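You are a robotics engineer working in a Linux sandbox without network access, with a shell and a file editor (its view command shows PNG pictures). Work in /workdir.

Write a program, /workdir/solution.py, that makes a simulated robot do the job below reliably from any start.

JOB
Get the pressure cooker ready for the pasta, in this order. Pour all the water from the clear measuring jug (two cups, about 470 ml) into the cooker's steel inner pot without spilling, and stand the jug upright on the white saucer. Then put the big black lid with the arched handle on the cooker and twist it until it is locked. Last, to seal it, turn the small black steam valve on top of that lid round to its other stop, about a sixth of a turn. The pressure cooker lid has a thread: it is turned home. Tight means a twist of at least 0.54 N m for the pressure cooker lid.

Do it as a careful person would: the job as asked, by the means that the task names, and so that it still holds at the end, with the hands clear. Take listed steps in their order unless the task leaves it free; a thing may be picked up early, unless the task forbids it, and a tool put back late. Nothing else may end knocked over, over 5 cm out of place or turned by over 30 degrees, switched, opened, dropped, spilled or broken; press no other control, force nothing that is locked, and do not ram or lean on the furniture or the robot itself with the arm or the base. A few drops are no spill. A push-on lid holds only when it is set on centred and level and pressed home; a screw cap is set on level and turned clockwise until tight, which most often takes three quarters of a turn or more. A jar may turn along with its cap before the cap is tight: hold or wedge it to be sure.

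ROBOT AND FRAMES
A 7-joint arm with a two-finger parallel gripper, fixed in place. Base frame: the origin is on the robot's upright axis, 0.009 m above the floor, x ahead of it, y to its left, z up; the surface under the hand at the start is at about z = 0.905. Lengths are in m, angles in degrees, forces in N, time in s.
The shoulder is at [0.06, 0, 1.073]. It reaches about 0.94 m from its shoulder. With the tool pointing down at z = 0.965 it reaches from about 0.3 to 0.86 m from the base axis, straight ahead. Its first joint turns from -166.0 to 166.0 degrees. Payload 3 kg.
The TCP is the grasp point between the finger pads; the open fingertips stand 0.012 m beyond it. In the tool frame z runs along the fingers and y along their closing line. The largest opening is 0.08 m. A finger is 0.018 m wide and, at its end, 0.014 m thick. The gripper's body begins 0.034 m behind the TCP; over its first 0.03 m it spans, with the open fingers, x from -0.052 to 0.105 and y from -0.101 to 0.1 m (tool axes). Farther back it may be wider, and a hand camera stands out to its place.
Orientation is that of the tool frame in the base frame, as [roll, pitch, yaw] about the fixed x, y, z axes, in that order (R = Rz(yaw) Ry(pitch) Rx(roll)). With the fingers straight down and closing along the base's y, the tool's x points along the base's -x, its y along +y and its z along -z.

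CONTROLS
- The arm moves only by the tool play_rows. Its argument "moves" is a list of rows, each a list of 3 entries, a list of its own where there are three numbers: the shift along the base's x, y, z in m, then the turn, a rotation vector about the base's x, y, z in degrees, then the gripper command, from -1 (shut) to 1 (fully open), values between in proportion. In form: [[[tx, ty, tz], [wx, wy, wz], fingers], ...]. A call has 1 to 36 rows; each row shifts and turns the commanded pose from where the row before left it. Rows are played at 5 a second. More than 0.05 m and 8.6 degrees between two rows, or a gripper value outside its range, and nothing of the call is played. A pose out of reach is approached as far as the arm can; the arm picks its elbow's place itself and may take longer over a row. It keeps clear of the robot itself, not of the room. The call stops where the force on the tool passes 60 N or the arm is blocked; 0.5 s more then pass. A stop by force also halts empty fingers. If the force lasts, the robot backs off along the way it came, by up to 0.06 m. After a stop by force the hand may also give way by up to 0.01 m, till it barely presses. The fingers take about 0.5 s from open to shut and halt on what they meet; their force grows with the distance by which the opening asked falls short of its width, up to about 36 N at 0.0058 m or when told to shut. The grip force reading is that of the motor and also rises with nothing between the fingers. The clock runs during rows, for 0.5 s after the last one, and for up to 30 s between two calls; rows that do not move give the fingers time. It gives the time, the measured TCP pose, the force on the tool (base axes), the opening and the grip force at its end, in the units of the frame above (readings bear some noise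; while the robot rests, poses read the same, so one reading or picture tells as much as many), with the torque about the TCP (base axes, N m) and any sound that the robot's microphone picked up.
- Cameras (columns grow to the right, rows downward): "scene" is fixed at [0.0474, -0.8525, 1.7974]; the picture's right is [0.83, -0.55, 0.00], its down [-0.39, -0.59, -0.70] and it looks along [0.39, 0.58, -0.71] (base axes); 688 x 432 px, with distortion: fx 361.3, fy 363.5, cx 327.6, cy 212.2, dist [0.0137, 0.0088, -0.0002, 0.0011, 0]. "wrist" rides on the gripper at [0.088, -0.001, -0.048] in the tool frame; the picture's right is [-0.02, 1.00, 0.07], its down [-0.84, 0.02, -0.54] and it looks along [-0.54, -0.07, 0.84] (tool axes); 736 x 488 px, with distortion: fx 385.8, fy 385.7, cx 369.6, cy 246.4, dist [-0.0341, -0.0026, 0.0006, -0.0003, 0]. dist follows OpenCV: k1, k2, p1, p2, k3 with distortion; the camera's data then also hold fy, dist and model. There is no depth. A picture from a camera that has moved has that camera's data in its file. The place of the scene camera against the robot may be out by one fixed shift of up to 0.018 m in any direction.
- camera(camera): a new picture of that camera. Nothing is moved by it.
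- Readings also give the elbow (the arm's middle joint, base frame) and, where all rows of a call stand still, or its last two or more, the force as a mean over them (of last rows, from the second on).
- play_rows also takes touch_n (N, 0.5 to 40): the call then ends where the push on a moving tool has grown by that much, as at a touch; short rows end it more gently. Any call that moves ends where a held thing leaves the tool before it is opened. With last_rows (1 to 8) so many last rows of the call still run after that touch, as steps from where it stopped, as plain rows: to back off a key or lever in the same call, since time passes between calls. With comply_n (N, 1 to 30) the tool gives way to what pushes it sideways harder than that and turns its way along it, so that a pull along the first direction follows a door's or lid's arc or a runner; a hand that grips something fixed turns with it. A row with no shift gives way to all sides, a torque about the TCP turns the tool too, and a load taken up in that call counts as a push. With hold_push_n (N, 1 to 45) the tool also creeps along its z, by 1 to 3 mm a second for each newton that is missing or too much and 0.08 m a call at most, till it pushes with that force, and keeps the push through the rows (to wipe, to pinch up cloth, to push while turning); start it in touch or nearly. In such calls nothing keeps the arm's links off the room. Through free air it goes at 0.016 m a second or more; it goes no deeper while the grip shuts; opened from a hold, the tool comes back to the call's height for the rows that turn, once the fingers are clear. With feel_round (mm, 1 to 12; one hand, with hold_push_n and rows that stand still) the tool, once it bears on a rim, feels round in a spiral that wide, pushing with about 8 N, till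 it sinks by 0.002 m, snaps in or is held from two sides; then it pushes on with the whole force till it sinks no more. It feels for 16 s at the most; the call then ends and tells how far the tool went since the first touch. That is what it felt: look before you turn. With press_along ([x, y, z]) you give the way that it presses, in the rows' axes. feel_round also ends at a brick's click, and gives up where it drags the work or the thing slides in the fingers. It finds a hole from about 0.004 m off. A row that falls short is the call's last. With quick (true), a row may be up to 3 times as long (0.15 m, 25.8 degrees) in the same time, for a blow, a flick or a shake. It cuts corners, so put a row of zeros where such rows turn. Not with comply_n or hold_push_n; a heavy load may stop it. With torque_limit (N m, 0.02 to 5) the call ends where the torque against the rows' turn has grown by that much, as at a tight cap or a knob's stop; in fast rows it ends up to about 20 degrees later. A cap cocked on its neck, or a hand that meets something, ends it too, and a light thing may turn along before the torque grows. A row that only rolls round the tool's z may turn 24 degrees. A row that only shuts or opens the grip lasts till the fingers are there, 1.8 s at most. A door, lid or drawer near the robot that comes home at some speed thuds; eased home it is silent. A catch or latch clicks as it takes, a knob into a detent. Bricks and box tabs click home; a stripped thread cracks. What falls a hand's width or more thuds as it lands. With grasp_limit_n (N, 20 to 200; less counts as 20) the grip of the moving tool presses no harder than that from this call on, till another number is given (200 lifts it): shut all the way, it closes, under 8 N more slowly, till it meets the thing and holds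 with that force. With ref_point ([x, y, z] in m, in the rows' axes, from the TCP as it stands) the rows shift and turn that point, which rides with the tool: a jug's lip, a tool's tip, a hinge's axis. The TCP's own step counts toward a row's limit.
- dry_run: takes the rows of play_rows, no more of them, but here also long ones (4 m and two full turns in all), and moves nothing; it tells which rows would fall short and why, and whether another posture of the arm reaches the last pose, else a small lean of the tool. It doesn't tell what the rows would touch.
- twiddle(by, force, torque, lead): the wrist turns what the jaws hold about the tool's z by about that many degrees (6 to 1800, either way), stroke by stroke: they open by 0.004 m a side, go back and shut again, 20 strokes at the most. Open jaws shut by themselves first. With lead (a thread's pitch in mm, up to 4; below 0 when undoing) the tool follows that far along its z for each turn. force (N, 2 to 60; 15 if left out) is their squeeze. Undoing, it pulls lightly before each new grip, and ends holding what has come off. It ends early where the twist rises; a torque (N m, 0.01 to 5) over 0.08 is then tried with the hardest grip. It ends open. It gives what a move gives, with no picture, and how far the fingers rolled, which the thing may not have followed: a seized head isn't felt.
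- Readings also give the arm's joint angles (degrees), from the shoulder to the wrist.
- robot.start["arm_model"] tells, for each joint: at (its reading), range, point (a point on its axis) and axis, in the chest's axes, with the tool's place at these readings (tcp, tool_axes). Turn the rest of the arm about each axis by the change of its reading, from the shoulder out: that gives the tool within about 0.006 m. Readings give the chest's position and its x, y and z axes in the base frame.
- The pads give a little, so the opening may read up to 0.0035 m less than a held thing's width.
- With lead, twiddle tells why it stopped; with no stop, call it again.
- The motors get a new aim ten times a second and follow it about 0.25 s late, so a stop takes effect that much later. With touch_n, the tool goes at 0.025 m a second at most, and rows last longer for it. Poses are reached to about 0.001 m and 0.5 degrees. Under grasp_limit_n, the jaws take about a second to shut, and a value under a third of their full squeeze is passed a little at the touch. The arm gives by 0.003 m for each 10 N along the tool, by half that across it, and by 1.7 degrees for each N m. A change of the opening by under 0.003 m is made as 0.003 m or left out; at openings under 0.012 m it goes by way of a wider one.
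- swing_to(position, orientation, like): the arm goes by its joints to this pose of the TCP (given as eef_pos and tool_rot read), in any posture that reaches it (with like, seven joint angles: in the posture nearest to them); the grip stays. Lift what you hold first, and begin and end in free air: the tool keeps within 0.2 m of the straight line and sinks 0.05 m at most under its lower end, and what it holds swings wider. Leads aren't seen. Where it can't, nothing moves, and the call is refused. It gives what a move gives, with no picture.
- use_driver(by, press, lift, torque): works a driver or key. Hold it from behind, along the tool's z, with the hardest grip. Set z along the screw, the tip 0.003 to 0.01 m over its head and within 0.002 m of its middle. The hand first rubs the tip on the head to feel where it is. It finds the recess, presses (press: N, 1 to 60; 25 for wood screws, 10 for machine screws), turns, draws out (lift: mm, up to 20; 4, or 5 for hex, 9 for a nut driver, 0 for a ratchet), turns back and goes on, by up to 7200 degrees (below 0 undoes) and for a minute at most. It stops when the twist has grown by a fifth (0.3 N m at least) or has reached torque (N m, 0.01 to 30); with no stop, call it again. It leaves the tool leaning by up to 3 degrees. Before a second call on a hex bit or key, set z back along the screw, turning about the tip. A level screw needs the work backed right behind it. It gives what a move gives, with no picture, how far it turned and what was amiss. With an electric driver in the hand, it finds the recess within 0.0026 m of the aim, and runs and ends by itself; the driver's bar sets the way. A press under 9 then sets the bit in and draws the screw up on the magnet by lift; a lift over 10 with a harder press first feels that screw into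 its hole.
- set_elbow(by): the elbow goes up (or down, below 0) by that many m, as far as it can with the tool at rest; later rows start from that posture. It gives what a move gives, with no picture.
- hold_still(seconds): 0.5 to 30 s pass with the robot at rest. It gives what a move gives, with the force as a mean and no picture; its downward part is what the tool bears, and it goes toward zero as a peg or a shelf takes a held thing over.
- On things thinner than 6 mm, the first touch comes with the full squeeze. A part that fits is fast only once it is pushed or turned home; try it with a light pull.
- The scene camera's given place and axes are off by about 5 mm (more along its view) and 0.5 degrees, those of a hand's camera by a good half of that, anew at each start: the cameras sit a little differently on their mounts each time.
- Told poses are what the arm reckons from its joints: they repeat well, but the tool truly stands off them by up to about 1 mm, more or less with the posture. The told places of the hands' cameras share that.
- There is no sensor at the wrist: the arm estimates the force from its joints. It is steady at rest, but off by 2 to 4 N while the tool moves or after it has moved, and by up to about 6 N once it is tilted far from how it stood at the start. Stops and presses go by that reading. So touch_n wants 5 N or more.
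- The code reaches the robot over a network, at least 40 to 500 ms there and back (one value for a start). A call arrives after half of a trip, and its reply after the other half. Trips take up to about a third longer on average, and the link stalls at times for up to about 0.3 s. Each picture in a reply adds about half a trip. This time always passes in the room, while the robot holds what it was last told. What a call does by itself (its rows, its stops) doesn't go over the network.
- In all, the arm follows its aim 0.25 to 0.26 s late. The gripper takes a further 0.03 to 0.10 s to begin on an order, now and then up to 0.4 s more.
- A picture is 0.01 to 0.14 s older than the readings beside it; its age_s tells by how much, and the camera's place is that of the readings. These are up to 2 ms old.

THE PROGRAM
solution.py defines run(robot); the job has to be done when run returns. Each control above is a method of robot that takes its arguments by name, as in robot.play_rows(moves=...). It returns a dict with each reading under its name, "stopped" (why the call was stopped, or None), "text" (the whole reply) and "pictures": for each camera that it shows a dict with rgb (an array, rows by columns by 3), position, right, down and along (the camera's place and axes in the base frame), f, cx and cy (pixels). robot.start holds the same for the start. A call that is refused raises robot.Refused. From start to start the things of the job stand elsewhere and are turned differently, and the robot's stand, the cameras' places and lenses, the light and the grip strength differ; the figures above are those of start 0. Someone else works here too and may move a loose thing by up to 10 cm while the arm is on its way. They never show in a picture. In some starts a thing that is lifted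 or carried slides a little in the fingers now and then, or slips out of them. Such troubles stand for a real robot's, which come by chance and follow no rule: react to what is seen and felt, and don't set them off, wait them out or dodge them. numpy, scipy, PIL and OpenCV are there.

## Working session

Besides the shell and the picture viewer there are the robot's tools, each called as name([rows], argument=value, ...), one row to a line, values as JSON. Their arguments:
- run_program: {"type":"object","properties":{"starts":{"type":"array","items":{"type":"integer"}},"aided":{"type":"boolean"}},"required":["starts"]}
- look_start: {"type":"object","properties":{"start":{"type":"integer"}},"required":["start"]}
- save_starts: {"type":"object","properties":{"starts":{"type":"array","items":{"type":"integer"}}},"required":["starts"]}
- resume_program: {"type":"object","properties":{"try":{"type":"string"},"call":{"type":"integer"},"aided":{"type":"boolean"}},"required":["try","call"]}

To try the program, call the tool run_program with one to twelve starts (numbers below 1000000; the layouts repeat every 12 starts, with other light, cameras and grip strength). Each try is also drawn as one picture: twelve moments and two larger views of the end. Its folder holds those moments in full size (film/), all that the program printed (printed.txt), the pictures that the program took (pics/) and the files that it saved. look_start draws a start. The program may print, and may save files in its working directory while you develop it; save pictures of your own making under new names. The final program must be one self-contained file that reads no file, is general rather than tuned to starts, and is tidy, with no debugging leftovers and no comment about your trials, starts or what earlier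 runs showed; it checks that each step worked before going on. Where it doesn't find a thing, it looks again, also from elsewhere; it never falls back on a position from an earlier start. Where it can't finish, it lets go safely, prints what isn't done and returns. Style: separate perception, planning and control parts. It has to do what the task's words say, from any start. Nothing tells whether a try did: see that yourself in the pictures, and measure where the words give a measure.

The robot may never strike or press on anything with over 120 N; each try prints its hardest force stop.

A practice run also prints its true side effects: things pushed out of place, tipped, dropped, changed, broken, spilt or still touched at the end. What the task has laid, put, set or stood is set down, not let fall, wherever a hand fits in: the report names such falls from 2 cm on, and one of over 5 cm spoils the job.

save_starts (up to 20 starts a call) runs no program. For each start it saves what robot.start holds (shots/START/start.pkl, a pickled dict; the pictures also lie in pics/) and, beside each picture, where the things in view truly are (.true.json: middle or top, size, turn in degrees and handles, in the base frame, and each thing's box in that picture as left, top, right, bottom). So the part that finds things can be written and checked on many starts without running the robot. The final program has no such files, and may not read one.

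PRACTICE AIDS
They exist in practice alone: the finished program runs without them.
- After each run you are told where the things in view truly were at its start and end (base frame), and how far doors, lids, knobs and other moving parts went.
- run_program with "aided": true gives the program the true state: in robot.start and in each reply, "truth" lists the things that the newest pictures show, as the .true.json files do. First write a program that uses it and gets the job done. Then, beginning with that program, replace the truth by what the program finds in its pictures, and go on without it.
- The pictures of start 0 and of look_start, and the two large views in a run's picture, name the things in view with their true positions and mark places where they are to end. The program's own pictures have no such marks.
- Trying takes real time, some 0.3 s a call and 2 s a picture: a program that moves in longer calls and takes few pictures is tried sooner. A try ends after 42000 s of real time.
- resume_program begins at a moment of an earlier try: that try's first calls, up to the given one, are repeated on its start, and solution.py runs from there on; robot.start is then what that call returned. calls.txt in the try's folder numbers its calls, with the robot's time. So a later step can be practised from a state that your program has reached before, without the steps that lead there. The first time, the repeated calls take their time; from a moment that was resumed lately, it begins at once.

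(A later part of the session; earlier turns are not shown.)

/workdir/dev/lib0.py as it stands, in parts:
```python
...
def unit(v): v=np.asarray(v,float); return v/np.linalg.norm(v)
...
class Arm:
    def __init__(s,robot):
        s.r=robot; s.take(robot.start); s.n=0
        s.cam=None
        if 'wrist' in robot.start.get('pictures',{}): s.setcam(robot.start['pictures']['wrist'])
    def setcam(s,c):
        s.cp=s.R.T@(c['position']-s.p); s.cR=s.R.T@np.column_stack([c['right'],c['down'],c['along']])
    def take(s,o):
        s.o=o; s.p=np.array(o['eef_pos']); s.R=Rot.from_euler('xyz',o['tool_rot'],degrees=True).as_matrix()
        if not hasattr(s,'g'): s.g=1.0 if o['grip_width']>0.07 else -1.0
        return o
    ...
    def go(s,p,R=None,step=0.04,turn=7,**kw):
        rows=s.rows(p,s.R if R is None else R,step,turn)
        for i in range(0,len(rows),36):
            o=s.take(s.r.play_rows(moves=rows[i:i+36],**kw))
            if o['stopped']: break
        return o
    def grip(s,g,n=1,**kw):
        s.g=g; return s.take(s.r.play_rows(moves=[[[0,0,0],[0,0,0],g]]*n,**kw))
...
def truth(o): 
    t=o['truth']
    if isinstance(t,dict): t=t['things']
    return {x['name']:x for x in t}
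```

View /workdir/dev/a.png

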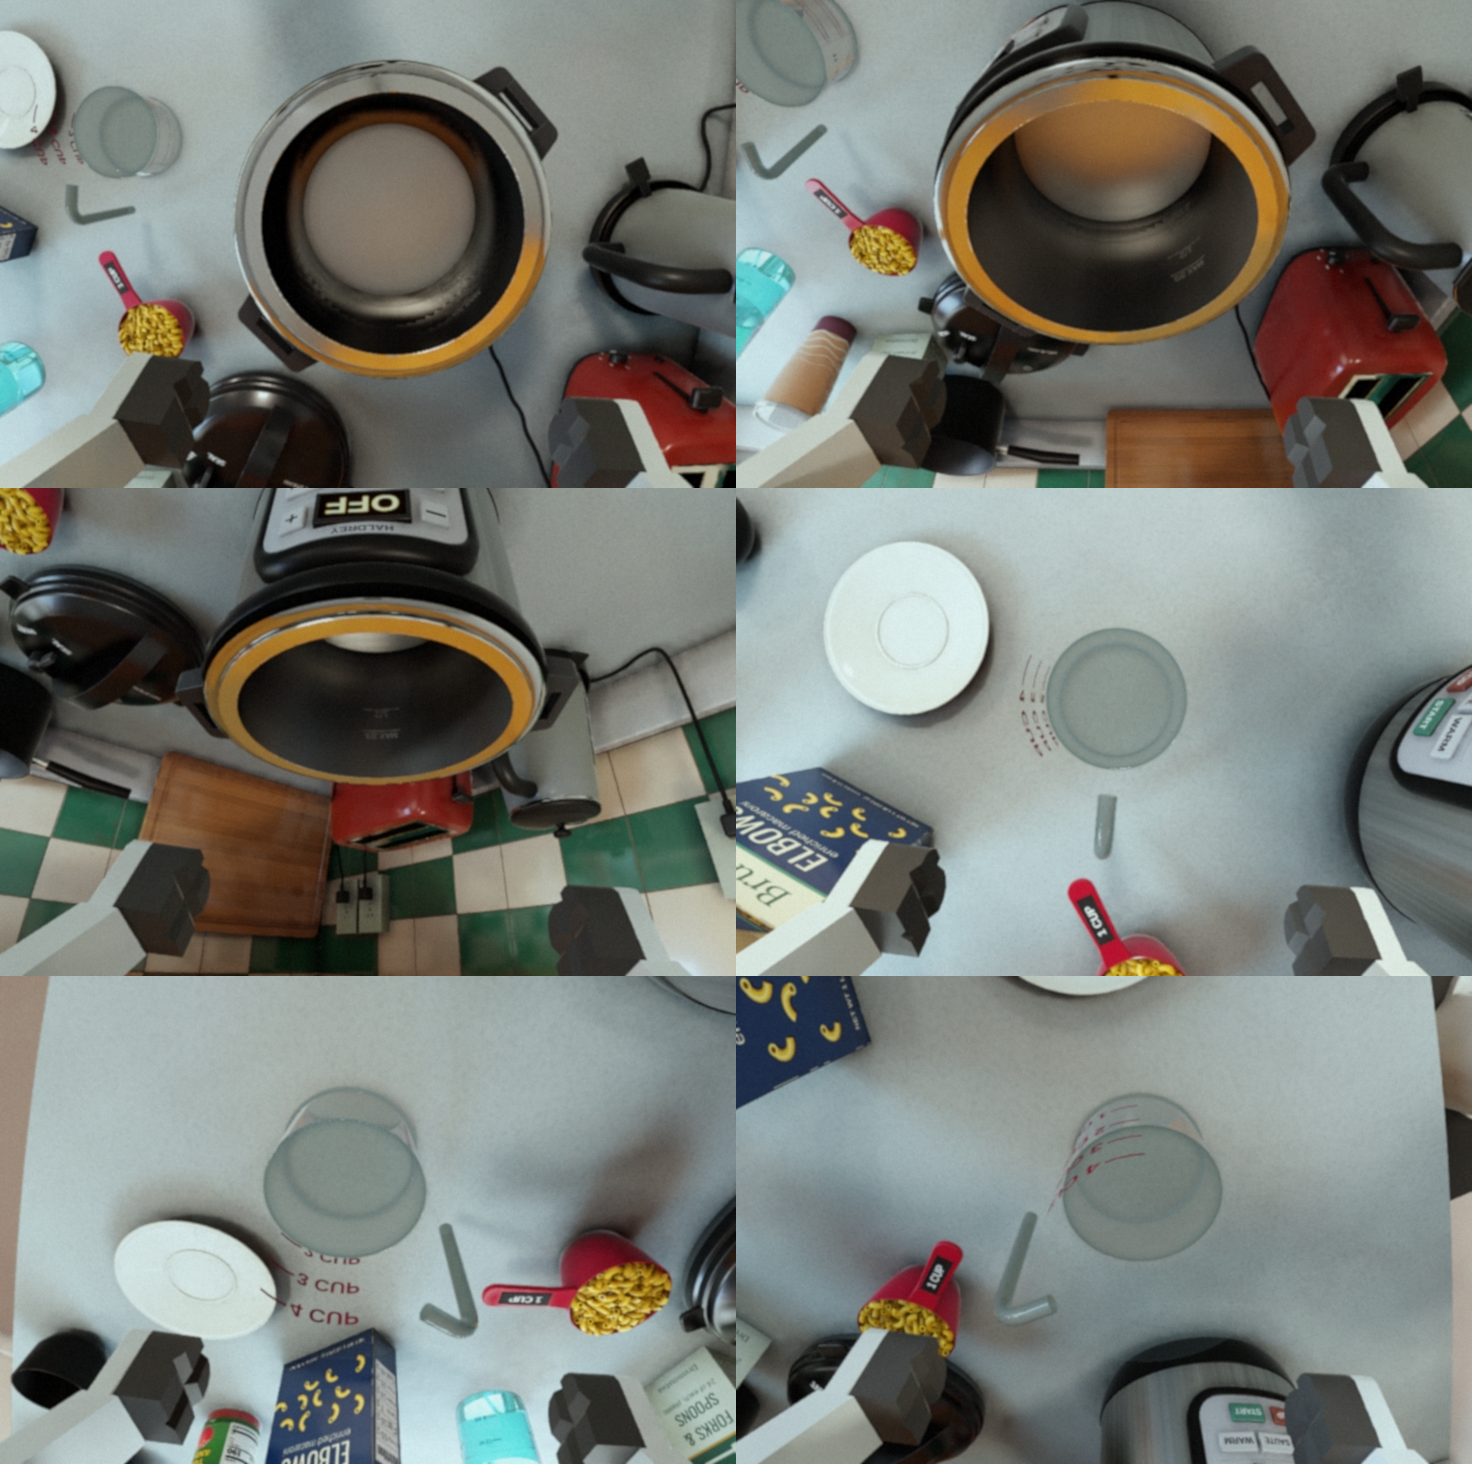

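View /workdir/dev/b.png

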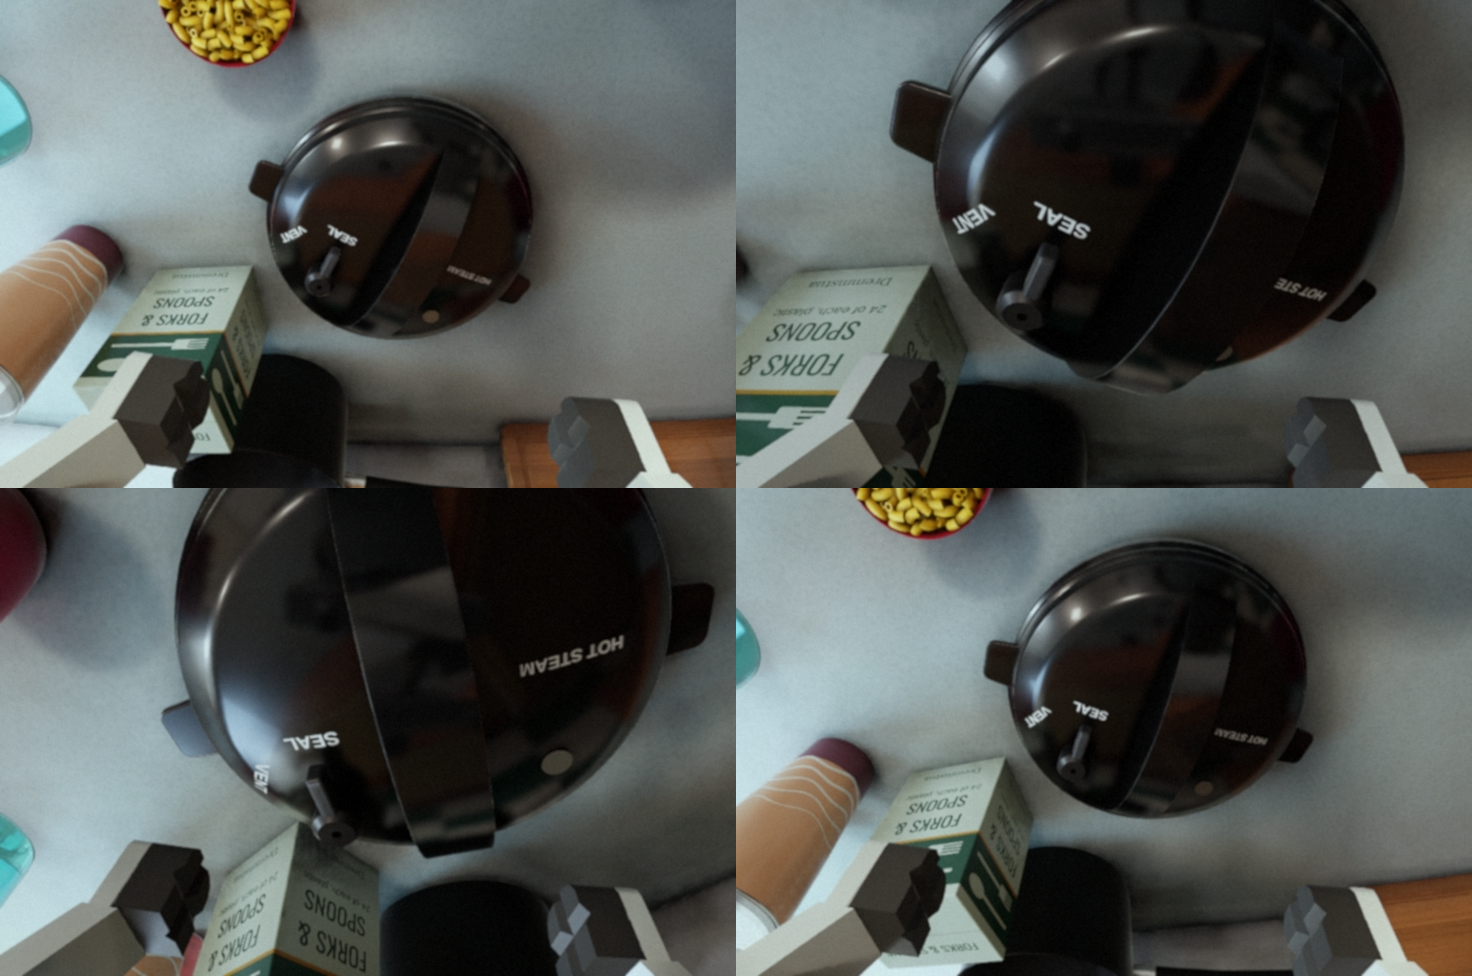

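```bash
cd /workdir && cat > dev/geo.py <<'E'
import pickle, numpy as np, cv2
from scipy.optimize import least_squares
np.set_printoptions(precision=4,suppress=True,linewidth=200)
class Cam:
    def __init__(s,c):
        s.rgb=np.asarray(c['rgb']); s.p=np.array(c['position'],float)
        R=np.array([c['right'],c['down'],c['along']],float); u,_,vt=np.linalg.svd(R); s.R=u@vt
        s.K=np.array([[c['f'],0,c['cx']],[0,c.get('fy',c['f']),c['cy']],[0,0,1.]]); s.d=np.array(c.get('dist',np.zeros(5)),float)
    def proj(s,P):
        P=np.asarray(P,float); q=(P.reshape(-1,3)-s.p)@s.R.T
        return cv2.projectPoints(q,np.zeros(3),np.zeros(3),s.K,s.d)[0].reshape(P.shape[:-1]+(2,))
    def ray(s,uv):
        uv=np.asarray(uv,float); n=cv2.undistortPoints(uv.reshape(-1,1,2),s.K,s.d).reshape(-1,2)
        r=np.c_[n,np.ones(len(n))]@s.R; return (r/np.linalg.norm(r,axis=1)[:,None]).reshape(uv.shape[:-1]+(3,))
    def onz(s,uv,z):
        r=s.ray(uv); return s.p+r*((z-s.p[2])/r[...,2])[...,None]
    def plane(s,o,ex,ey,xs,ys):
        X,Y=np.meshgrid(xs,ys); uv=s.proj(np.asarray(o)+X[...,None]*ex+Y[...,None]*ey).astype(np.float32)
        return cv2.remap(s.rgb,uv[...,0],uv[...,1],cv2.INTER_CUBIC)
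def load(f,cam='wrist'): return Cam(pickle.load(open(f,'rb'))['pictures'][cam])
def tri(obs):
    A=np.zeros((3,3));b=np.zeros(3)
    for c,uv in obs:
        r=c.ray(uv); M=np.eye(3)-np.outer(r,r);A+=M;b+=M@c.p
    P=np.linalg.solve(A,b); return P,[np.linalg.norm(c.proj(P)-uv).round(1) for c,uv in obs]
def hd(deg): return np.array([np.cos(np.radians(deg)),np.sin(np.radians(deg)),0])
Z=np.array([0,0,1.])
def grid(im,xs,ys,step=0.01):
    im=im.copy()
    for x in np.arange(np.ceil(min(xs)/step)*step,max(xs),step):
        i=int(round(np.argmin(abs(xs-x)))); im[::4,i]=(255,255,0); cv2.putText(im,f'{x*1000:.0f}',(i-8,10),0,0.3,(255,255,0))
    for y in np.arange(np.ceil(min(ys)/step)*step,max(ys),step):
        i=int(round(np.argmin(abs(ys-y)))); im[i,::4]=(255,255,0); cv2.putText(im,f'{y*1000:.0f}',(0,i),0,0.3,(255,255,0))
    return im
E
cat > dev/m1.py <<'E'
import sys; sys.path.insert(0,'dev')
from geo import *
C=[load(f'runs/003_start7/v{k}.pkl') for k in range(12)]
zt=0.9174
w,_=tri([(C[9],(381,210)),(C[10],(345,211)),(C[11],(407,217))]);print('water',w,_,w[2]-zt)
for n,obs in dict(tip=[(C[10],(445,250)),(C[11],(295,238))],root=[(C[9],(371,307)),(C[10],(425,334)),(C[11],(317,326))]).items():
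    P,e=tri(obs); print(n,P,e,(P-w)@hd(-5),(P-w)@hd(85),P[2]-zt)
print(C[9].onz([(312,210),(450,210)],w[2]))
o=np.array([w[0],w[1],zt]);xs=np.arange(0.03,0.12,0.0003);ys=np.arange(0.16,0,-0.0003)
ims=[grid(C[k].plane(o,hd(-5),Z,xs,ys),xs,ys) for k in (10,11,0,1)]
cv2.imwrite('dev/a.png',np.hstack(ims)[...,::-1])
o=np.array([0.869,-0.007,zt]);xs=np.arange(-0.15,0.15,0.0004);ys=xs[::-1]
ims=[grid((255*(C[k].plane(o+Z*h,hd(-115),hd(-25),xs,ys)/255)**0.5).astype(np.uint8),xs,ys,0.02) for k,h in ((8,0.03),(8,0.1),(5,0.06),(5,0.08))]
cv2.imwrite('dev/b.png',np.vstack([np.hstack(ims[:2]),np.hstack(ims[2:])])[...,::-1])
E
python3 dev/m1.py
```

```text
water [ 0.427  -0.1483  0.9714] [np.float64(1.5), np.float64(1.0), np.float64(2.3)] 0.05395196606004904
tip [ 0.5231 -0.1578  0.9382] [np.float64(1.1), np.float64(1.1)] 0.09657062939902925 -0.001178885702820299 0.02082408046237283
root [ 0.4871 -0.1544  1.0494] [np.float64(1.0), np.float64(1.1), np.float64(1.7)] 0.060457830736721146 -0.0008859228047757318 0.13202547727866
[[ 0.4258 -0.2024  0.9714]
 [ 0.4258 -0.0947  0.9714]]
```

View /workdir/dev/a.png

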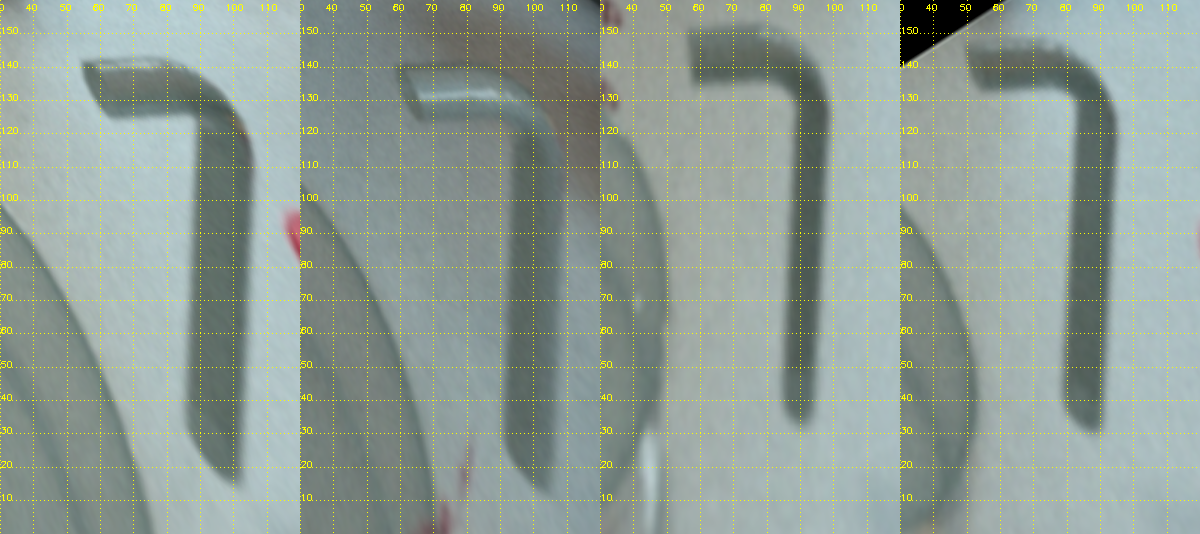

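View /workdir/dev/b.png

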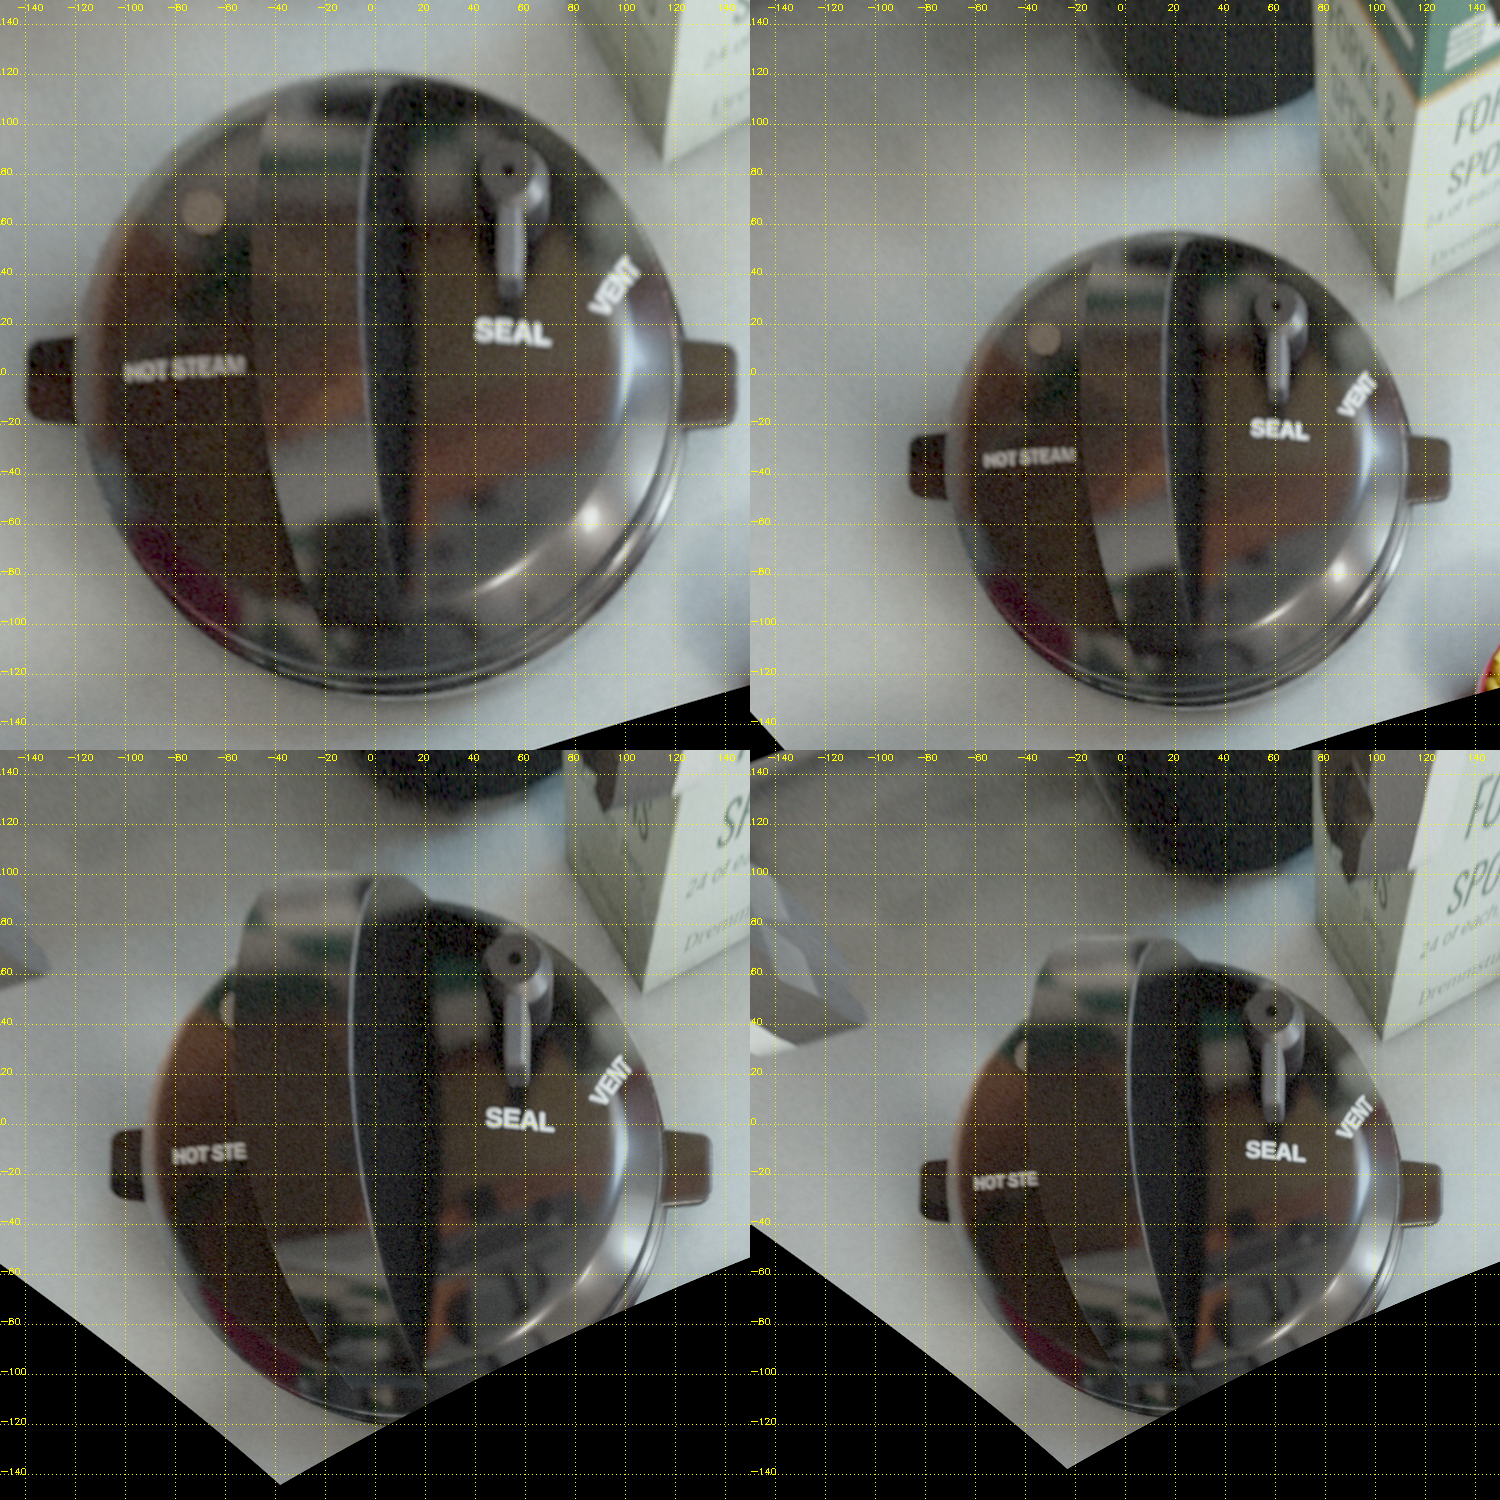

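```bash
cd /workdir && cat >> dev/lib0.py <<'E'
def jugpose(o):
    t=truth(o)['measuring jug']; c=np.array(t['centre'])-0.021*hd(t['yaw']); c[2]=t['foot_top_z'][0]; return c,t['yaw']
def tshow(o,n='measuring jug'):
    t=truth(o).get(n); print('    ',n,{k:v for k,v in (t or {}).items() if k in('centre','yaw','tilt','foot_top_z','now','pivot','handles') or k not in('name','size','box','moves','axis','shut_open')})
def frame(z,x):
    z=unit(z); x=unit(x-z*(x@z)); return np.column_stack([x,np.cross(z,x),z])
def brief(A,tag=''):
    o=A.o; print(tag,'t',o['time'],o['eef_pos'],'F',o['force'],'M',o['moment'],'w',o['grip_width'],o['grip_force'],o['stopped'] or '',{k:v for k,v in o.items() if k not in('time','eef_pos','tool_rot','force','moment','grip_width','grip_force','joint angles','stopped','text','pictures','truth','elbow','chest position','chest axes','arm_model') and 'joints allow' not in k} or '')
E
cat > dev/e2.py <<'E'
def run(robot):
    A=Arm(robot)
    for r,z,tilt in [(0.076,0.133,0),(0.088,0.128,30),(0.095,0.115,45),(0.094,0.10,70)]:
        c,yaw=jugpose(A.o); h=hd(yaw)
        a=-Z*np.cos(np.radians(tilt))-h*np.sin(np.radians(tilt))
        R=frame(a,h+Z); p=c+h*r+Z*z
        print('GRASP',r,z,tilt)
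        A.g=0.0
        A.go(p-a*0.06+Z*0.05,R); A.go(p-a*0.05,R);brief(A,'pre'); print(A.o['joint angles'])
        A.go(p,R,step=0.01); brief(A,'at')
        A.grip(-1,3); brief(A,'shut'); tshow(A.o)
        for dz in (0.01,0.02,0.04):
            A.go(p+Z*dz,R,step=0.005); A.take(robot.hold_still(seconds=1)); brief(A,'lift'); tshow(A.o)
        A.take(robot.hold_still(seconds=5)); brief(A,'hold'); tshow(A.o)
        robot.camera(camera='wrist'); tshow(robot.camera(camera='scene'))
        A.go(p,R,step=0.004); brief(A,'down')
        A.grip(0,3); tshow(A.o); A.go(p-a*0.06)
E
cat dev/lib0.py dev/e2.py > solution.py
```

```text
(no output)
```

run_program(starts=[0], aided=true)

```text
start 0: the program ran to its end; ended at 97 s after 64 calls; force stops 0; side effects: none; picture: runs/004_start0/film.png
truly, at the start (base frame, m): measuring jug middle [0.216, -0.258, 0.977], turned 92.0 degrees; inner pot middle [0.59, -0.153, 1.06], turned -83.0 degrees; saucer middle [0.157, -0.474, 0.915], turned -128.0 degrees; pressure cooker middle [0.586, -0.153, 1.02], turned -83.0 degrees; steam valve middle [0.736, -0.563, 0.975], turned to 0.0 degrees (shut 0.0, open 60.0); open pasta box front flap middle [0.295, -0.567, 1.112], turned to 125.0 degrees (shut 0.0, open 185.0); open pasta box back flap middle [0.276, -0.633, 1.112], turned to 115.0 degrees (shut 0.0, open 185.0); plus key middle [0.477, -0.206, 1.07], slid to -0.0 (shut 0.0, open 0.002); warm key middle [0.474, -0.2, 1.035], slid to -0.0 (shut 0.0, open 0.002); minus key middle [0.468, -0.127, 1.07], slid to -0.0 (shut 0.0, open 0.002); open pasta box middle [0.285, -0.602, 0.997], turned 164.0 degrees; saute key middle [0.466, -0.167, 1.035], slid to -0.0 (shut 0.0, open 0.002)
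truly, at the end (base frame, m): measuring jug middle [0.212, -0.23, 0.977], turned 97.0 degrees; inner pot middle [0.59, -0.153, 1.06], turned -83.0 degrees; saucer middle [0.157, -0.474, 0.915], turned -128.0 degrees; pressure cooker middle [0.586, -0.153, 1.02], turned -83.0 degrees; steam valve middle [0.736, -0.563, 0.975], turned to 0.0 degrees (shut 0.0, open 60.0); pressure key middle [0.466, -0.133, 1.035], slid to -0.0 (shut 0.0, open 0.002); saute key middle [0.466, -0.167, 1.035], slid to -0.0 (shut 0.0, open 0.002); stop key middle [0.465, -0.147, 1.009], slid to -0.0 (shut 0.0, open 0.002); plus key middle [0.477, -0.206, 1.07], slid to -0.0 (shut 0.0, open 0.002); start key middle [0.469, -0.186, 1.009], slid to -0.0 (shut 0.0, open 0.002); warm key middle [0.474, -0.2, 1.035], slid to -0.0 (shut 0.0, open 0.002); open pasta box front flap middle [0.295, -0.567, 1.112], turned to 125.0 degrees (shut 0.0, open 185.0)
truly, parts that move: steam valve turns from 0 (shut) to 60 (open) degrees: 0 at the start, 0 to 0 on the way, 0 at the end; open pasta box front flap turns from 0 (shut) to 185 (open) degrees: 125 at the start, 125 to 125 on the way, 125 at the end; open pasta box back flap turns from 0 (shut) to 185 (open) degrees: 115 at the start, 115 to 115 on the way, 115 at the end; plus key slides from 0 (shut) to 2 (open) mm: -0 at the start, -0 to -0 on the way, -0 at the end; warm key slides from 0 (shut) to 2 (open) mm: -0 at the start, -0 to -0 on the way, -0 at the end; minus key slides from 0 (shut) to 2 (open) mm: -0 at the start, -0 to -0 on the way, -0 at the end; saute key slides from 0 (shut) to 2 (open) mm: -0 at the start, -0 to -0 on the way, -0 at the end; pressure key slides from 0 (shut) to 2 (open) mm: -0 at the start, -0 to -0 on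 the way, -0 at the end
: 97.0, 'tilt': 0, 'foot_top_z': [0.905, 1.05], 'handles': [[0.202, -0.158, 0.98]]}
GRASP 0.094 0.1 70
pre t 77.1 [0.2055, -0.1258, 1.106] F [-1.4, 0.7, 0.1] M [0.03, -0.03, 0.45] w 0.0399 0.0  {'out of reach, approached as far as the arm can': 'row 1 (row 1: joint 2, 4 at its end (1 is at the shoulder); short by 0.004 m and 3.0 degrees)'}
[-51.4, -98.9, 45.8, 173.8, 6.6, 82.2, -22.6]
at t 78.0 [0.207, -0.1259, 1.106] F [-1.8, 0.3, -0.2] M [0.07, -0.03, 0.33] w 0.0399 0.0  {'out of reach, approached as far as the arm can': 'row 1 (row 1: joint 2, 4 at its end (1 is at the shoulder); short by 0.006 m and 5.0 degrees)'}
shut t 79.5 [0.2069, -0.126, 1.1059] F [-1.8, 0.3, -0.2] M [0.07, -0.04, 0.34] w 0.0 27.9  {'mean force': [-1.89, 0.31, -0.12]}
     measuring jug {'centre': [0.212, -0.23, 0.977], 'yaw': 97.0, 'tilt': 0, 'foot_top_z': [0.905, 1.05], 'handles': [[0.202, -0.158, 0.98]]}
lift t 82.2 [0.2082, -0.1264, 1.1046] F [-2.6, 0.7, 0.9] M [0.13, -0.17, 0.43] w 0.0 27.8  {'mean force': [-2.61, 0.67, 0.85]}
     measuring jug {'centre': [0.212, -0.23, 0.977], 'yaw': 97.0, 'tilt': 0, 'foot_top_z': [0.905, 1.05], 'handles': [[0.202, -0.158, 0.98]]}
lift t 84.9 [0.2094, -0.1272, 1.1043] F [-1.5, 0.9, -0.7] M [-0.12, 0.04, 0.36] w 0.0 27.7  {'mean force': [-1.45, 0.95, -0.8]}
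     measuring jug {'centre': [0.212, -0.23, 0.977], 'yaw': 97.0, 'tilt': 0, 'foot_top_z': [0.905, 1.05], 'handles': [[0.202, -0.158, 0.98]]}
lift t 87.5 [0.2108, -0.1268, 1.1042] F [-1.1, 2.0, -0.3] M [-0.18, 0.03, 0.37] w 0.0 27.5  {'mean force': [-1.07, 1.92, -0.28]}
     measuring jug {'centre': [0.212, -0.23, 0.977], 'yaw': 97.0, 'tilt': 0, 'foot_top_z': [0.905, 1.05], 'handles': [[0.202, -0.158, 0.98]]}
hold t 93.2 [0.2108, -0.1268, 1.1042] F [-1.0, 2.0, -0.2] M [-0.18, 0.01, 0.37] w 0.0 28.0  {'mean force': [-1.09, 1.93, -0.28]}
     measuring jug {'centre': [0.212, -0.23, 0.977], 'yaw': 97.0, 'tilt': 0, 'foot_top_z': [0.905, 1.05], 'handles': [[0.202, -0.158, 0.98]]}
     measuring jug {'centre': [0.212, -0.23, 0.977], 'yaw': 97.0, 'tilt': 0, 'foot_top_z': [0.905, 1.05], 'handles': [[0.202, -0.158, 0.98]]}
down t 94.8 [0.2117, -0.1274, 1.1032] F [-1.6, 1.2, 0.2] M [0.09, -0.06, 0.44] w 0.0 27.9  {'out of reach, approached as far as the arm can': 'row 1 (row 1: joint 2, 4 at its end (1 is at the shoulder); short by 0.004 m and 2.0 degrees)'}
     measuring jug {'centre': [0.212, -0.23, 0.977], 'yaw': 97.0, 'tilt': 0, 'foot_top_z': [0.905, 1.05], 'handles': [[0.202, -0.158, 0.98]]}
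```

```bash
cd /workdir && cut -c1-130 runs/004_start0/printed.txt | head -54
```

```text
GRASP 0.076 0.133 0
pre t 4.3 [0.214, -0.2034, 1.0877] F [-0.9, 1.0, 1.3] M [0.08, -0.01, 0.05] w 0.0399 0.1  
[-71.5, -60.2, 15.5, 162.0, 13.5, 77.8, 20.9]
at t 6.0 [0.214, -0.2027, 1.0382] F [-1.6, 1.2, 1.1] M [-0.11, -0.08, 0.17] w 0.0399 0.0  
shut t 7.6 [0.2139, -0.2027, 1.0384] F [-2.1, 1.3, 1.1] M [-0.16, -0.11, 0.16] w 0.0109 36.1  {'mean force': [-2.04, 1.23, 1.19]}
     measuring jug {'centre': [0.216, -0.258, 0.977], 'yaw': 92.0, 'tilt': 0, 'foot_top_z': [0.905, 1.05], 'handles': [[0.213, -0.
lift t 10.3 [0.2145, -0.2026, 1.046] F [0.4, 2.4, -4.6] M [0.05, 0.06, -0.05] w 0.0109 35.9  {'mean force': [0.38, 2.41, -4.47]}
     measuring jug {'centre': [0.216, -0.254, 0.981], 'yaw': 92.0, 'tilt': 4, 'foot_top_z': [0.904, 1.059], 'handles': [[0.214, -0
lift t 13.4 [0.2138, -0.2032, 1.0604] F [-1.2, 0.7, -4.2] M [0.21, 0.07, 0.02] w 0.0109 36.2  {'mean force': [-1.27, 0.78, -4.28]}
     measuring jug {'centre': [0.215, -0.246, 0.989], 'yaw': 92.0, 'tilt': 11, 'foot_top_z': [0.902, 1.076], 'handles': [[0.213, -
lift t 16.6 [0.2145, -0.203, 1.0775] F [-1.7, 0.7, -0.2] M [0.05, -0.09, 0.01] w 0.0 28.3  {'mean force': [-1.68, 0.75, -0.2]}
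     measuring jug {'centre': [0.212, -0.23, 0.977], 'yaw': 97.0, 'tilt': 0, 'foot_top_z': [0.905, 1.05], 'handles': [[0.204, -0.1
hold t 22.2 [0.2145, -0.203, 1.0775] F [-1.6, 0.7, -0.2] M [0.06, -0.11, -0.01] w 0.0 28.1  {'mean force': [-1.66, 0.7, -0.2]}
     measuring jug {'centre': [0.212, -0.23, 0.977], 'yaw': 97.0, 'tilt': 0, 'foot_top_z': [0.905, 1.05], 'handles': [[0.204, -0.1
     measuring jug {'centre': [0.212, -0.23, 0.977], 'yaw': 97.0, 'tilt': 0, 'foot_top_z': [0.905, 1.05], 'handles': [[0.204, -0.1
down t 25.5 [0.2146, -0.2036, 1.0619] F [-10.8, 12.5, 56.0] M [0.49, 0.02, 0.17] w 0.0 28.0  
     measuring jug {'centre': [0.212, -0.23, 0.977], 'yaw': 97.0, 'tilt': 0, 'foot_top_z': [0.905, 1.05], 'handles': [[0.202, -0.1
GRASP 0.088 0.128 30
pre t 31.6 [0.2012, -0.1373, 1.1283] F [-1.6, 1.2, 0.8] M [0.1, -0.04, 0.22] w 0.0399 0.1  {'out of reach, approached as far as th
[-56.7, -98.8, 21.8, 173.1, 9.0, 80.3, 28.5]
at t 32.5 [0.2013, -0.1373, 1.1283] F [-1.5, 1.0, 0.8] M [0.1, 0.0, 0.2] w 0.0399 0.0  {'out of reach, approached as far as the ar
shut t 34.1 [0.2012, -0.1373, 1.1283] F [-1.7, 1.1, 0.8] M [0.1, -0.03, 0.21] w 0.0 28.7  {'mean force': [-1.65, 1.06, 0.81]}
     measuring jug {'centre': [0.212, -0.23, 0.977], 'yaw': 97.0, 'tilt': 0, 'foot_top_z': [0.905, 1.05], 'handles': [[0.202, -0.1
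lift t 36.9 [0.2019, -0.139, 1.1242] F [-1.2, 0.9, 0.5] M [0.1, -0.09, 0.25] w 0.0 28.2  {'mean force': [-1.31, 0.97, 0.56]}
     measuring jug {'centre': [0.212, -0.23, 0.977], 'yaw': 97.0, 'tilt': 0, 'foot_top_z': [0.905, 1.05], 'handles': [[0.202, -0.1
lift t 39.5 [0.2027, -0.1395, 1.1233] F [-2.0, 1.5, 0.0] M [-0.04, -0.19, 0.25] w 0.0 28.1  {'mean force': [-1.96, 1.38, 0.01]}
     measuring jug {'centre': [0.212, -0.23, 0.977], 'yaw': 97.0, 'tilt': 0, 'foot_top_z': [0.905, 1.05], 'handles': [[0.202, -0.1
lift t 42.1 [0.2033, -0.1411, 1.1222] F [-1.3, 1.4, -0.1] M [-0.12, -0.02, 0.21] w 0.0 27.9  {'mean force': [-1.26, 1.46, -0.09]}
     measuring jug {'centre': [0.212, -0.23, 0.977], 'yaw': 97.0, 'tilt': 0, 'foot_top_z': [0.905, 1.05], 'handles': [[0.202, -0.1
hold t 47.9 [0.2033, -0.1411, 1.1222] F [-1.2, 1.6, -0.1] M [-0.15, -0.02, 0.21] w 0.0 28.4  {'mean force': [-1.27, 1.46, -0.08]}
     measuring jug {'centre': [0.212, -0.23, 0.977], 'yaw': 97.0, 'tilt': 0, 'foot_top_z': [0.905, 1.05], 'handles': [[0.202, -0.1
     measuring jug {'centre': [0.212, -0.23, 0.977], 'yaw': 97.0, 'tilt': 0, 'foot_top_z': [0.905, 1.05], 'handles': [[0.202, -0.1
down t 49.3 [0.2044, -0.1417, 1.1211] F [-1.7, 2.1, -0.2] M [-0.16, -0.06, 0.29] w 0.0 27.7  {'out of reach, approached as far as 
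     measuring jug {'centre': [0.212, -0.23, 0.977], 'yaw': 97.0, 'tilt': 0, 'foot_top_z': [0.905, 1.05], 'handles': [[0.202, -0.1
GRASP 0.095 0.115 45
pre t 53.6 [0.2055, -0.1403, 1.1221] F [-2.1, 1.4, 0.6] M [-0.07, -0.08, 0.18] w 0.0399 0.1  {'out of reach, approached as far as 
[-59.0, -98.9, 25.1, 173.7, 12.3, 79.4, 26.6]
at t 54.5 [0.2055, -0.1404, 1.122] F [-2.1, 1.2, 0.5] M [-0.06, -0.1, 0.18] w 0.0399 0.1  {'out of reach, approached as far as the
shut t 56.0 [0.2055, -0.1404, 1.122] F [-2.2, 1.3, 0.5] M [-0.07, -0.08, 0.19] w 0.0 27.6  {'mean force': [-2.15, 1.22, 0.52]}
     measuring jug {'centre': [0.212, -0.23, 0.977], 'yaw': 97.0, 'tilt': 0, 'foot_top_z': [0.905, 1.05], 'handles': [[0.202, -0.1
lift t 58.6 [0.2055, -0.1404, 1.122] F [-2.2, 1.2, 0.4] M [-0.08, -0.09, 0.19] w 0.0 28.7  {'mean force': [-2.14, 1.24, 0.49]}
     measuring jug {'centre': [0.212, -0.23, 0.977], 'yaw': 97.0, 'tilt': 0, 'foot_top_z': [0.905, 1.05], 'handles': [[0.202, -0.1
lift t 61.2 [0.2062, -0.1411, 1.1219] F [-2.2, 1.2, 0.0] M [-0.07, -0.12, 0.07] w 0.0 27.6  {'mean force': [-2.16, 1.23, -0.04]}
     measuring jug {'centre': [0.212, -0.23, 0.977], 'yaw': 97.0, 'tilt': 0, 'foot_top_z': [0.905, 1.05], 'handles': [[0.202, -0.1
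lift t 63.8 [0.2062, -0.1412, 1.1223] F [-1.9, 2.4, 0.0] M [-0.13, -0.09, 0.19] w 0.0 28.0  {'mean force': [-1.9, 2.49, -0.02]}
     measuring jug {'centre': [0.212, -0.23, 0.977], 'yaw': 97.0, 'tilt': 0, 'foot_top_z': [0.905, 1.05], 'handles': [[0.202, -0.1
hold t 69.5 [0.2062, -0.1412, 1.1223] F [-1.9, 2.5, 0.0] M [-0.15, -0.07, 0.17] w 0.0 28.0  {'mean force': [-1.89, 2.5, -0.03]}
     measuring jug {'centre': [0.212, -0.23, 0.977], 'yaw': 97.0, 'tilt': 0, 'foot_top_z': [0.905, 1.05], 'handles': [[0.202, -0.1
     measuring jug {'centre': [0.212, -0.23, 0.977], 'yaw': 97.0, 'tilt': 0, 'foot_top_z': [0.905, 1.05], 'handles': [[0.202, -0.1
down t 71.0 [0.2072, -0.1417, 1.1223] F [-1.1, 2.2, -0.2] M [-0.26, 0.02, 0.22] w 0.0 28.1  {'out of reach, approached as far as t
     measuring jug {'centre': [0.212, -0.23, 0.977], 'yaw': 97.0, 'tilt': 0, 'foot_top_z': [0.905, 1.05], 'handles': [[0.202, -0.1
GRASP 0.094 0.1 70
pre t 77.1 [0.2055, -0.1258, 1.106] F [-1.4, 0.7, 0.1] M [0.03, -0.03, 0.45] w 0.0399 0.0  {'out of reach, approached as far as th
[-51.4, -98.9, 45.8, 173.8, 6.6, 82.2, -22.6]
```

```bash
cd /workdir && cat >> dev/lib0.py <<'E'
def js(o):
    t=truth(o).get('measuring jug')
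    return (t['centre'],t['yaw'],'tilt',t['tilt'],t['foot_top_z'][0]) if t else None
def brief(A,tag='',extra=None):
    o=A.o; print(tag,o['eef_pos'],'F',o['force'],'M',o['moment'],'w',o['grip_width'],o['grip_force'],o['stopped'] or '',{k[:20]:v for k,v in o.items() if k not in('time','eef_pos','tool_rot','force','moment','grip_width','grip_force','joint angles','stopped','text','pictures','truth','elbow','chest position','chest axes','arm_model','mean force') and 'joints allow' not in k} or '',extra(o) if extra else '')
def end(): print(' '*4000)
E
cat > dev/e2.py <<'E'
def run(robot):
    A=Arm(robot)
    for kind,r,z,tilt in [('h',0.088,0.128,30),('h',0.094,0.118,0),('h',0.094,0.11,20),('h',0.094,0.10,45),('h',0.072,0.128,0),('r',0.057,0.128,0)]:
        c,yaw=jugpose(A.o); h=hd(yaw)
        a=-Z*np.cos(np.radians(tilt))-h*np.sin(np.radians(tilt))
        R=frame(a,-h-Z); p=c+h*r+Z*z
        if kind=='r': p=c+hd(yaw+90)*r+Z*z
        print('GRASP',kind,r,z,tilt)
        A.g=0.0
        A.go(p-a*0.06+Z*0.05,R); A.go(p-a*0.05,R)
        A.go(p,R,step=0.01,touch_n=8); brief(A,'at')
        A.grip(-1,3); brief(A,'shut',js)
        for dz in (0.007,0.014,0.025):
            A.go(p+Z*dz,R,step=0.004); A.take(robot.hold_still(seconds=1)); brief(A,'lift',js)
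            if js(A.o)[3]>4: break
        A.take(robot.hold_still(seconds=8)); brief(A,'hold',js)
        robot.camera(camera='wrist')
        A.go(p,R,step=0.004,touch_n=15)
        A.grip(0,3); A.go(p-a*0.06); A.go(A.p+Z*0.04)
    end()
E
cat dev/lib0.py dev/e2.py > solution.py
```

```text
(no output)
```

run_program(starts=[9], aided=true)

```text
start 9: the program ran to its end; ended at 165 s after 88 calls; force stops 0; side effects: none; picture: runs/005_start9/film.png
truly, at the start (base frame, m): measuring jug middle [0.436, -0.094, 0.989], turned 3.0 degrees; inner pot middle [0.53, 0.191, 1.071], turned -48.0 degrees; saucer middle [0.322, -0.292, 0.926], turned 161.0 degrees; pressure cooker middle [0.527, 0.189, 1.031], turned -48.0 degrees; steam valve middle [0.887, -0.059, 0.986], turned to 0.0 degrees (shut 0.0, open 60.0); minus key middle [0.415, 0.141, 1.081], slid to -0.0 (shut 0.0, open 0.002); plus key middle [0.469, 0.083, 1.081], slid to -0.0 (shut 0.0, open 0.002); pressure key middle [0.418, 0.135, 1.047], slid to -0.0 (shut 0.0, open 0.002); saute key middle [0.437, 0.108, 1.047], slid to -0.0 (shut 0.0, open 0.002); warm key middle [0.463, 0.086, 1.047], slid to -0.0 (shut 0.0, open 0.002); stop key middle [0.425, 0.123, 1.021], slid to -0.0 (shut 0.0, open 0.002); start key middle [0.451, 0.094, 1.021], slid to -0.0 (shut 0.0, open 0.002)
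truly, at the end (base frame, m): measuring jug middle [0.436, -0.102, 0.989], turned 27.0 degrees; inner pot middle [0.53, 0.191, 1.071], turned -48.0 degrees; saucer middle [0.322, -0.292, 0.926], turned 161.0 degrees; pressure cooker middle [0.527, 0.189, 1.031], turned -48.0 degrees; steam valve middle [0.887, -0.059, 0.986], turned to 0.0 degrees (shut 0.0, open 60.0); warm key middle [0.463, 0.086, 1.047], slid to -0.0 (shut 0.0, open 0.002); saute key middle [0.437, 0.108, 1.047], slid to -0.0 (shut 0.0, open 0.002); start key middle [0.451, 0.094, 1.021], slid to -0.0 (shut 0.0, open 0.002); minus key middle [0.415, 0.141, 1.081], slid to -0.0 (shut 0.0, open 0.002); pressure key middle [0.418, 0.135, 1.047], slid to -0.0 (shut 0.0, open 0.002); stop key middle [0.425, 0.123, 1.021], slid to -0.0 (shut 0.0, open 0.002); open pasta box front flap middle [0.556, -0.339, 1.123], turned to 125.0 degrees (shut 0.0, open 185.0); red measuring cup middle [0.646, -0.123, 0.947], turned -155.0 degrees; open pasta box back flap middle [0.545, -0.407, 1.123], turned to 115.0 degrees (shut 0.0, open 185.0); open pasta box middle [0.55, -0.375, 1.009], turned 171.0 degrees; small black bowl middle [0.283, -0.433, 0.947], turned -109.0 degrees
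truly, parts that move: steam valve turns from 0 (shut) to 60 (open) degrees: 0 at the start, 0 to 0 on the way, 0 at the end; minus key slides from 0 (shut) to 2 (open) mm: -0 at the start, -0 to -0 on the way, -0 at the end; plus key slides from 0 (shut) to 2 (open) mm: -0 at the start, -0 to -0 on the way, -0 at the end; pressure key slides from 0 (shut) to 2 (open) mm: -0 at the start, -0 to -0 on the way, -0 at the end; saute key slides from 0 (shut) to 2 (open) mm: -0 at the start, -0 to -0 on the way, -0 at the end; warm key slides from 0 (shut) to 2 (open) mm: -0 at the start, -0 to -0 on the way, -0 at the end; stop key slides from 0 (shut) to 2 (open) mm: -0 at the start, -0 to -0 on the way, -0 at the end; start key slides from 0 (shut) to 2 (open) mm: -0 at the start, -0 to -0 on the way, -0 at the end
```

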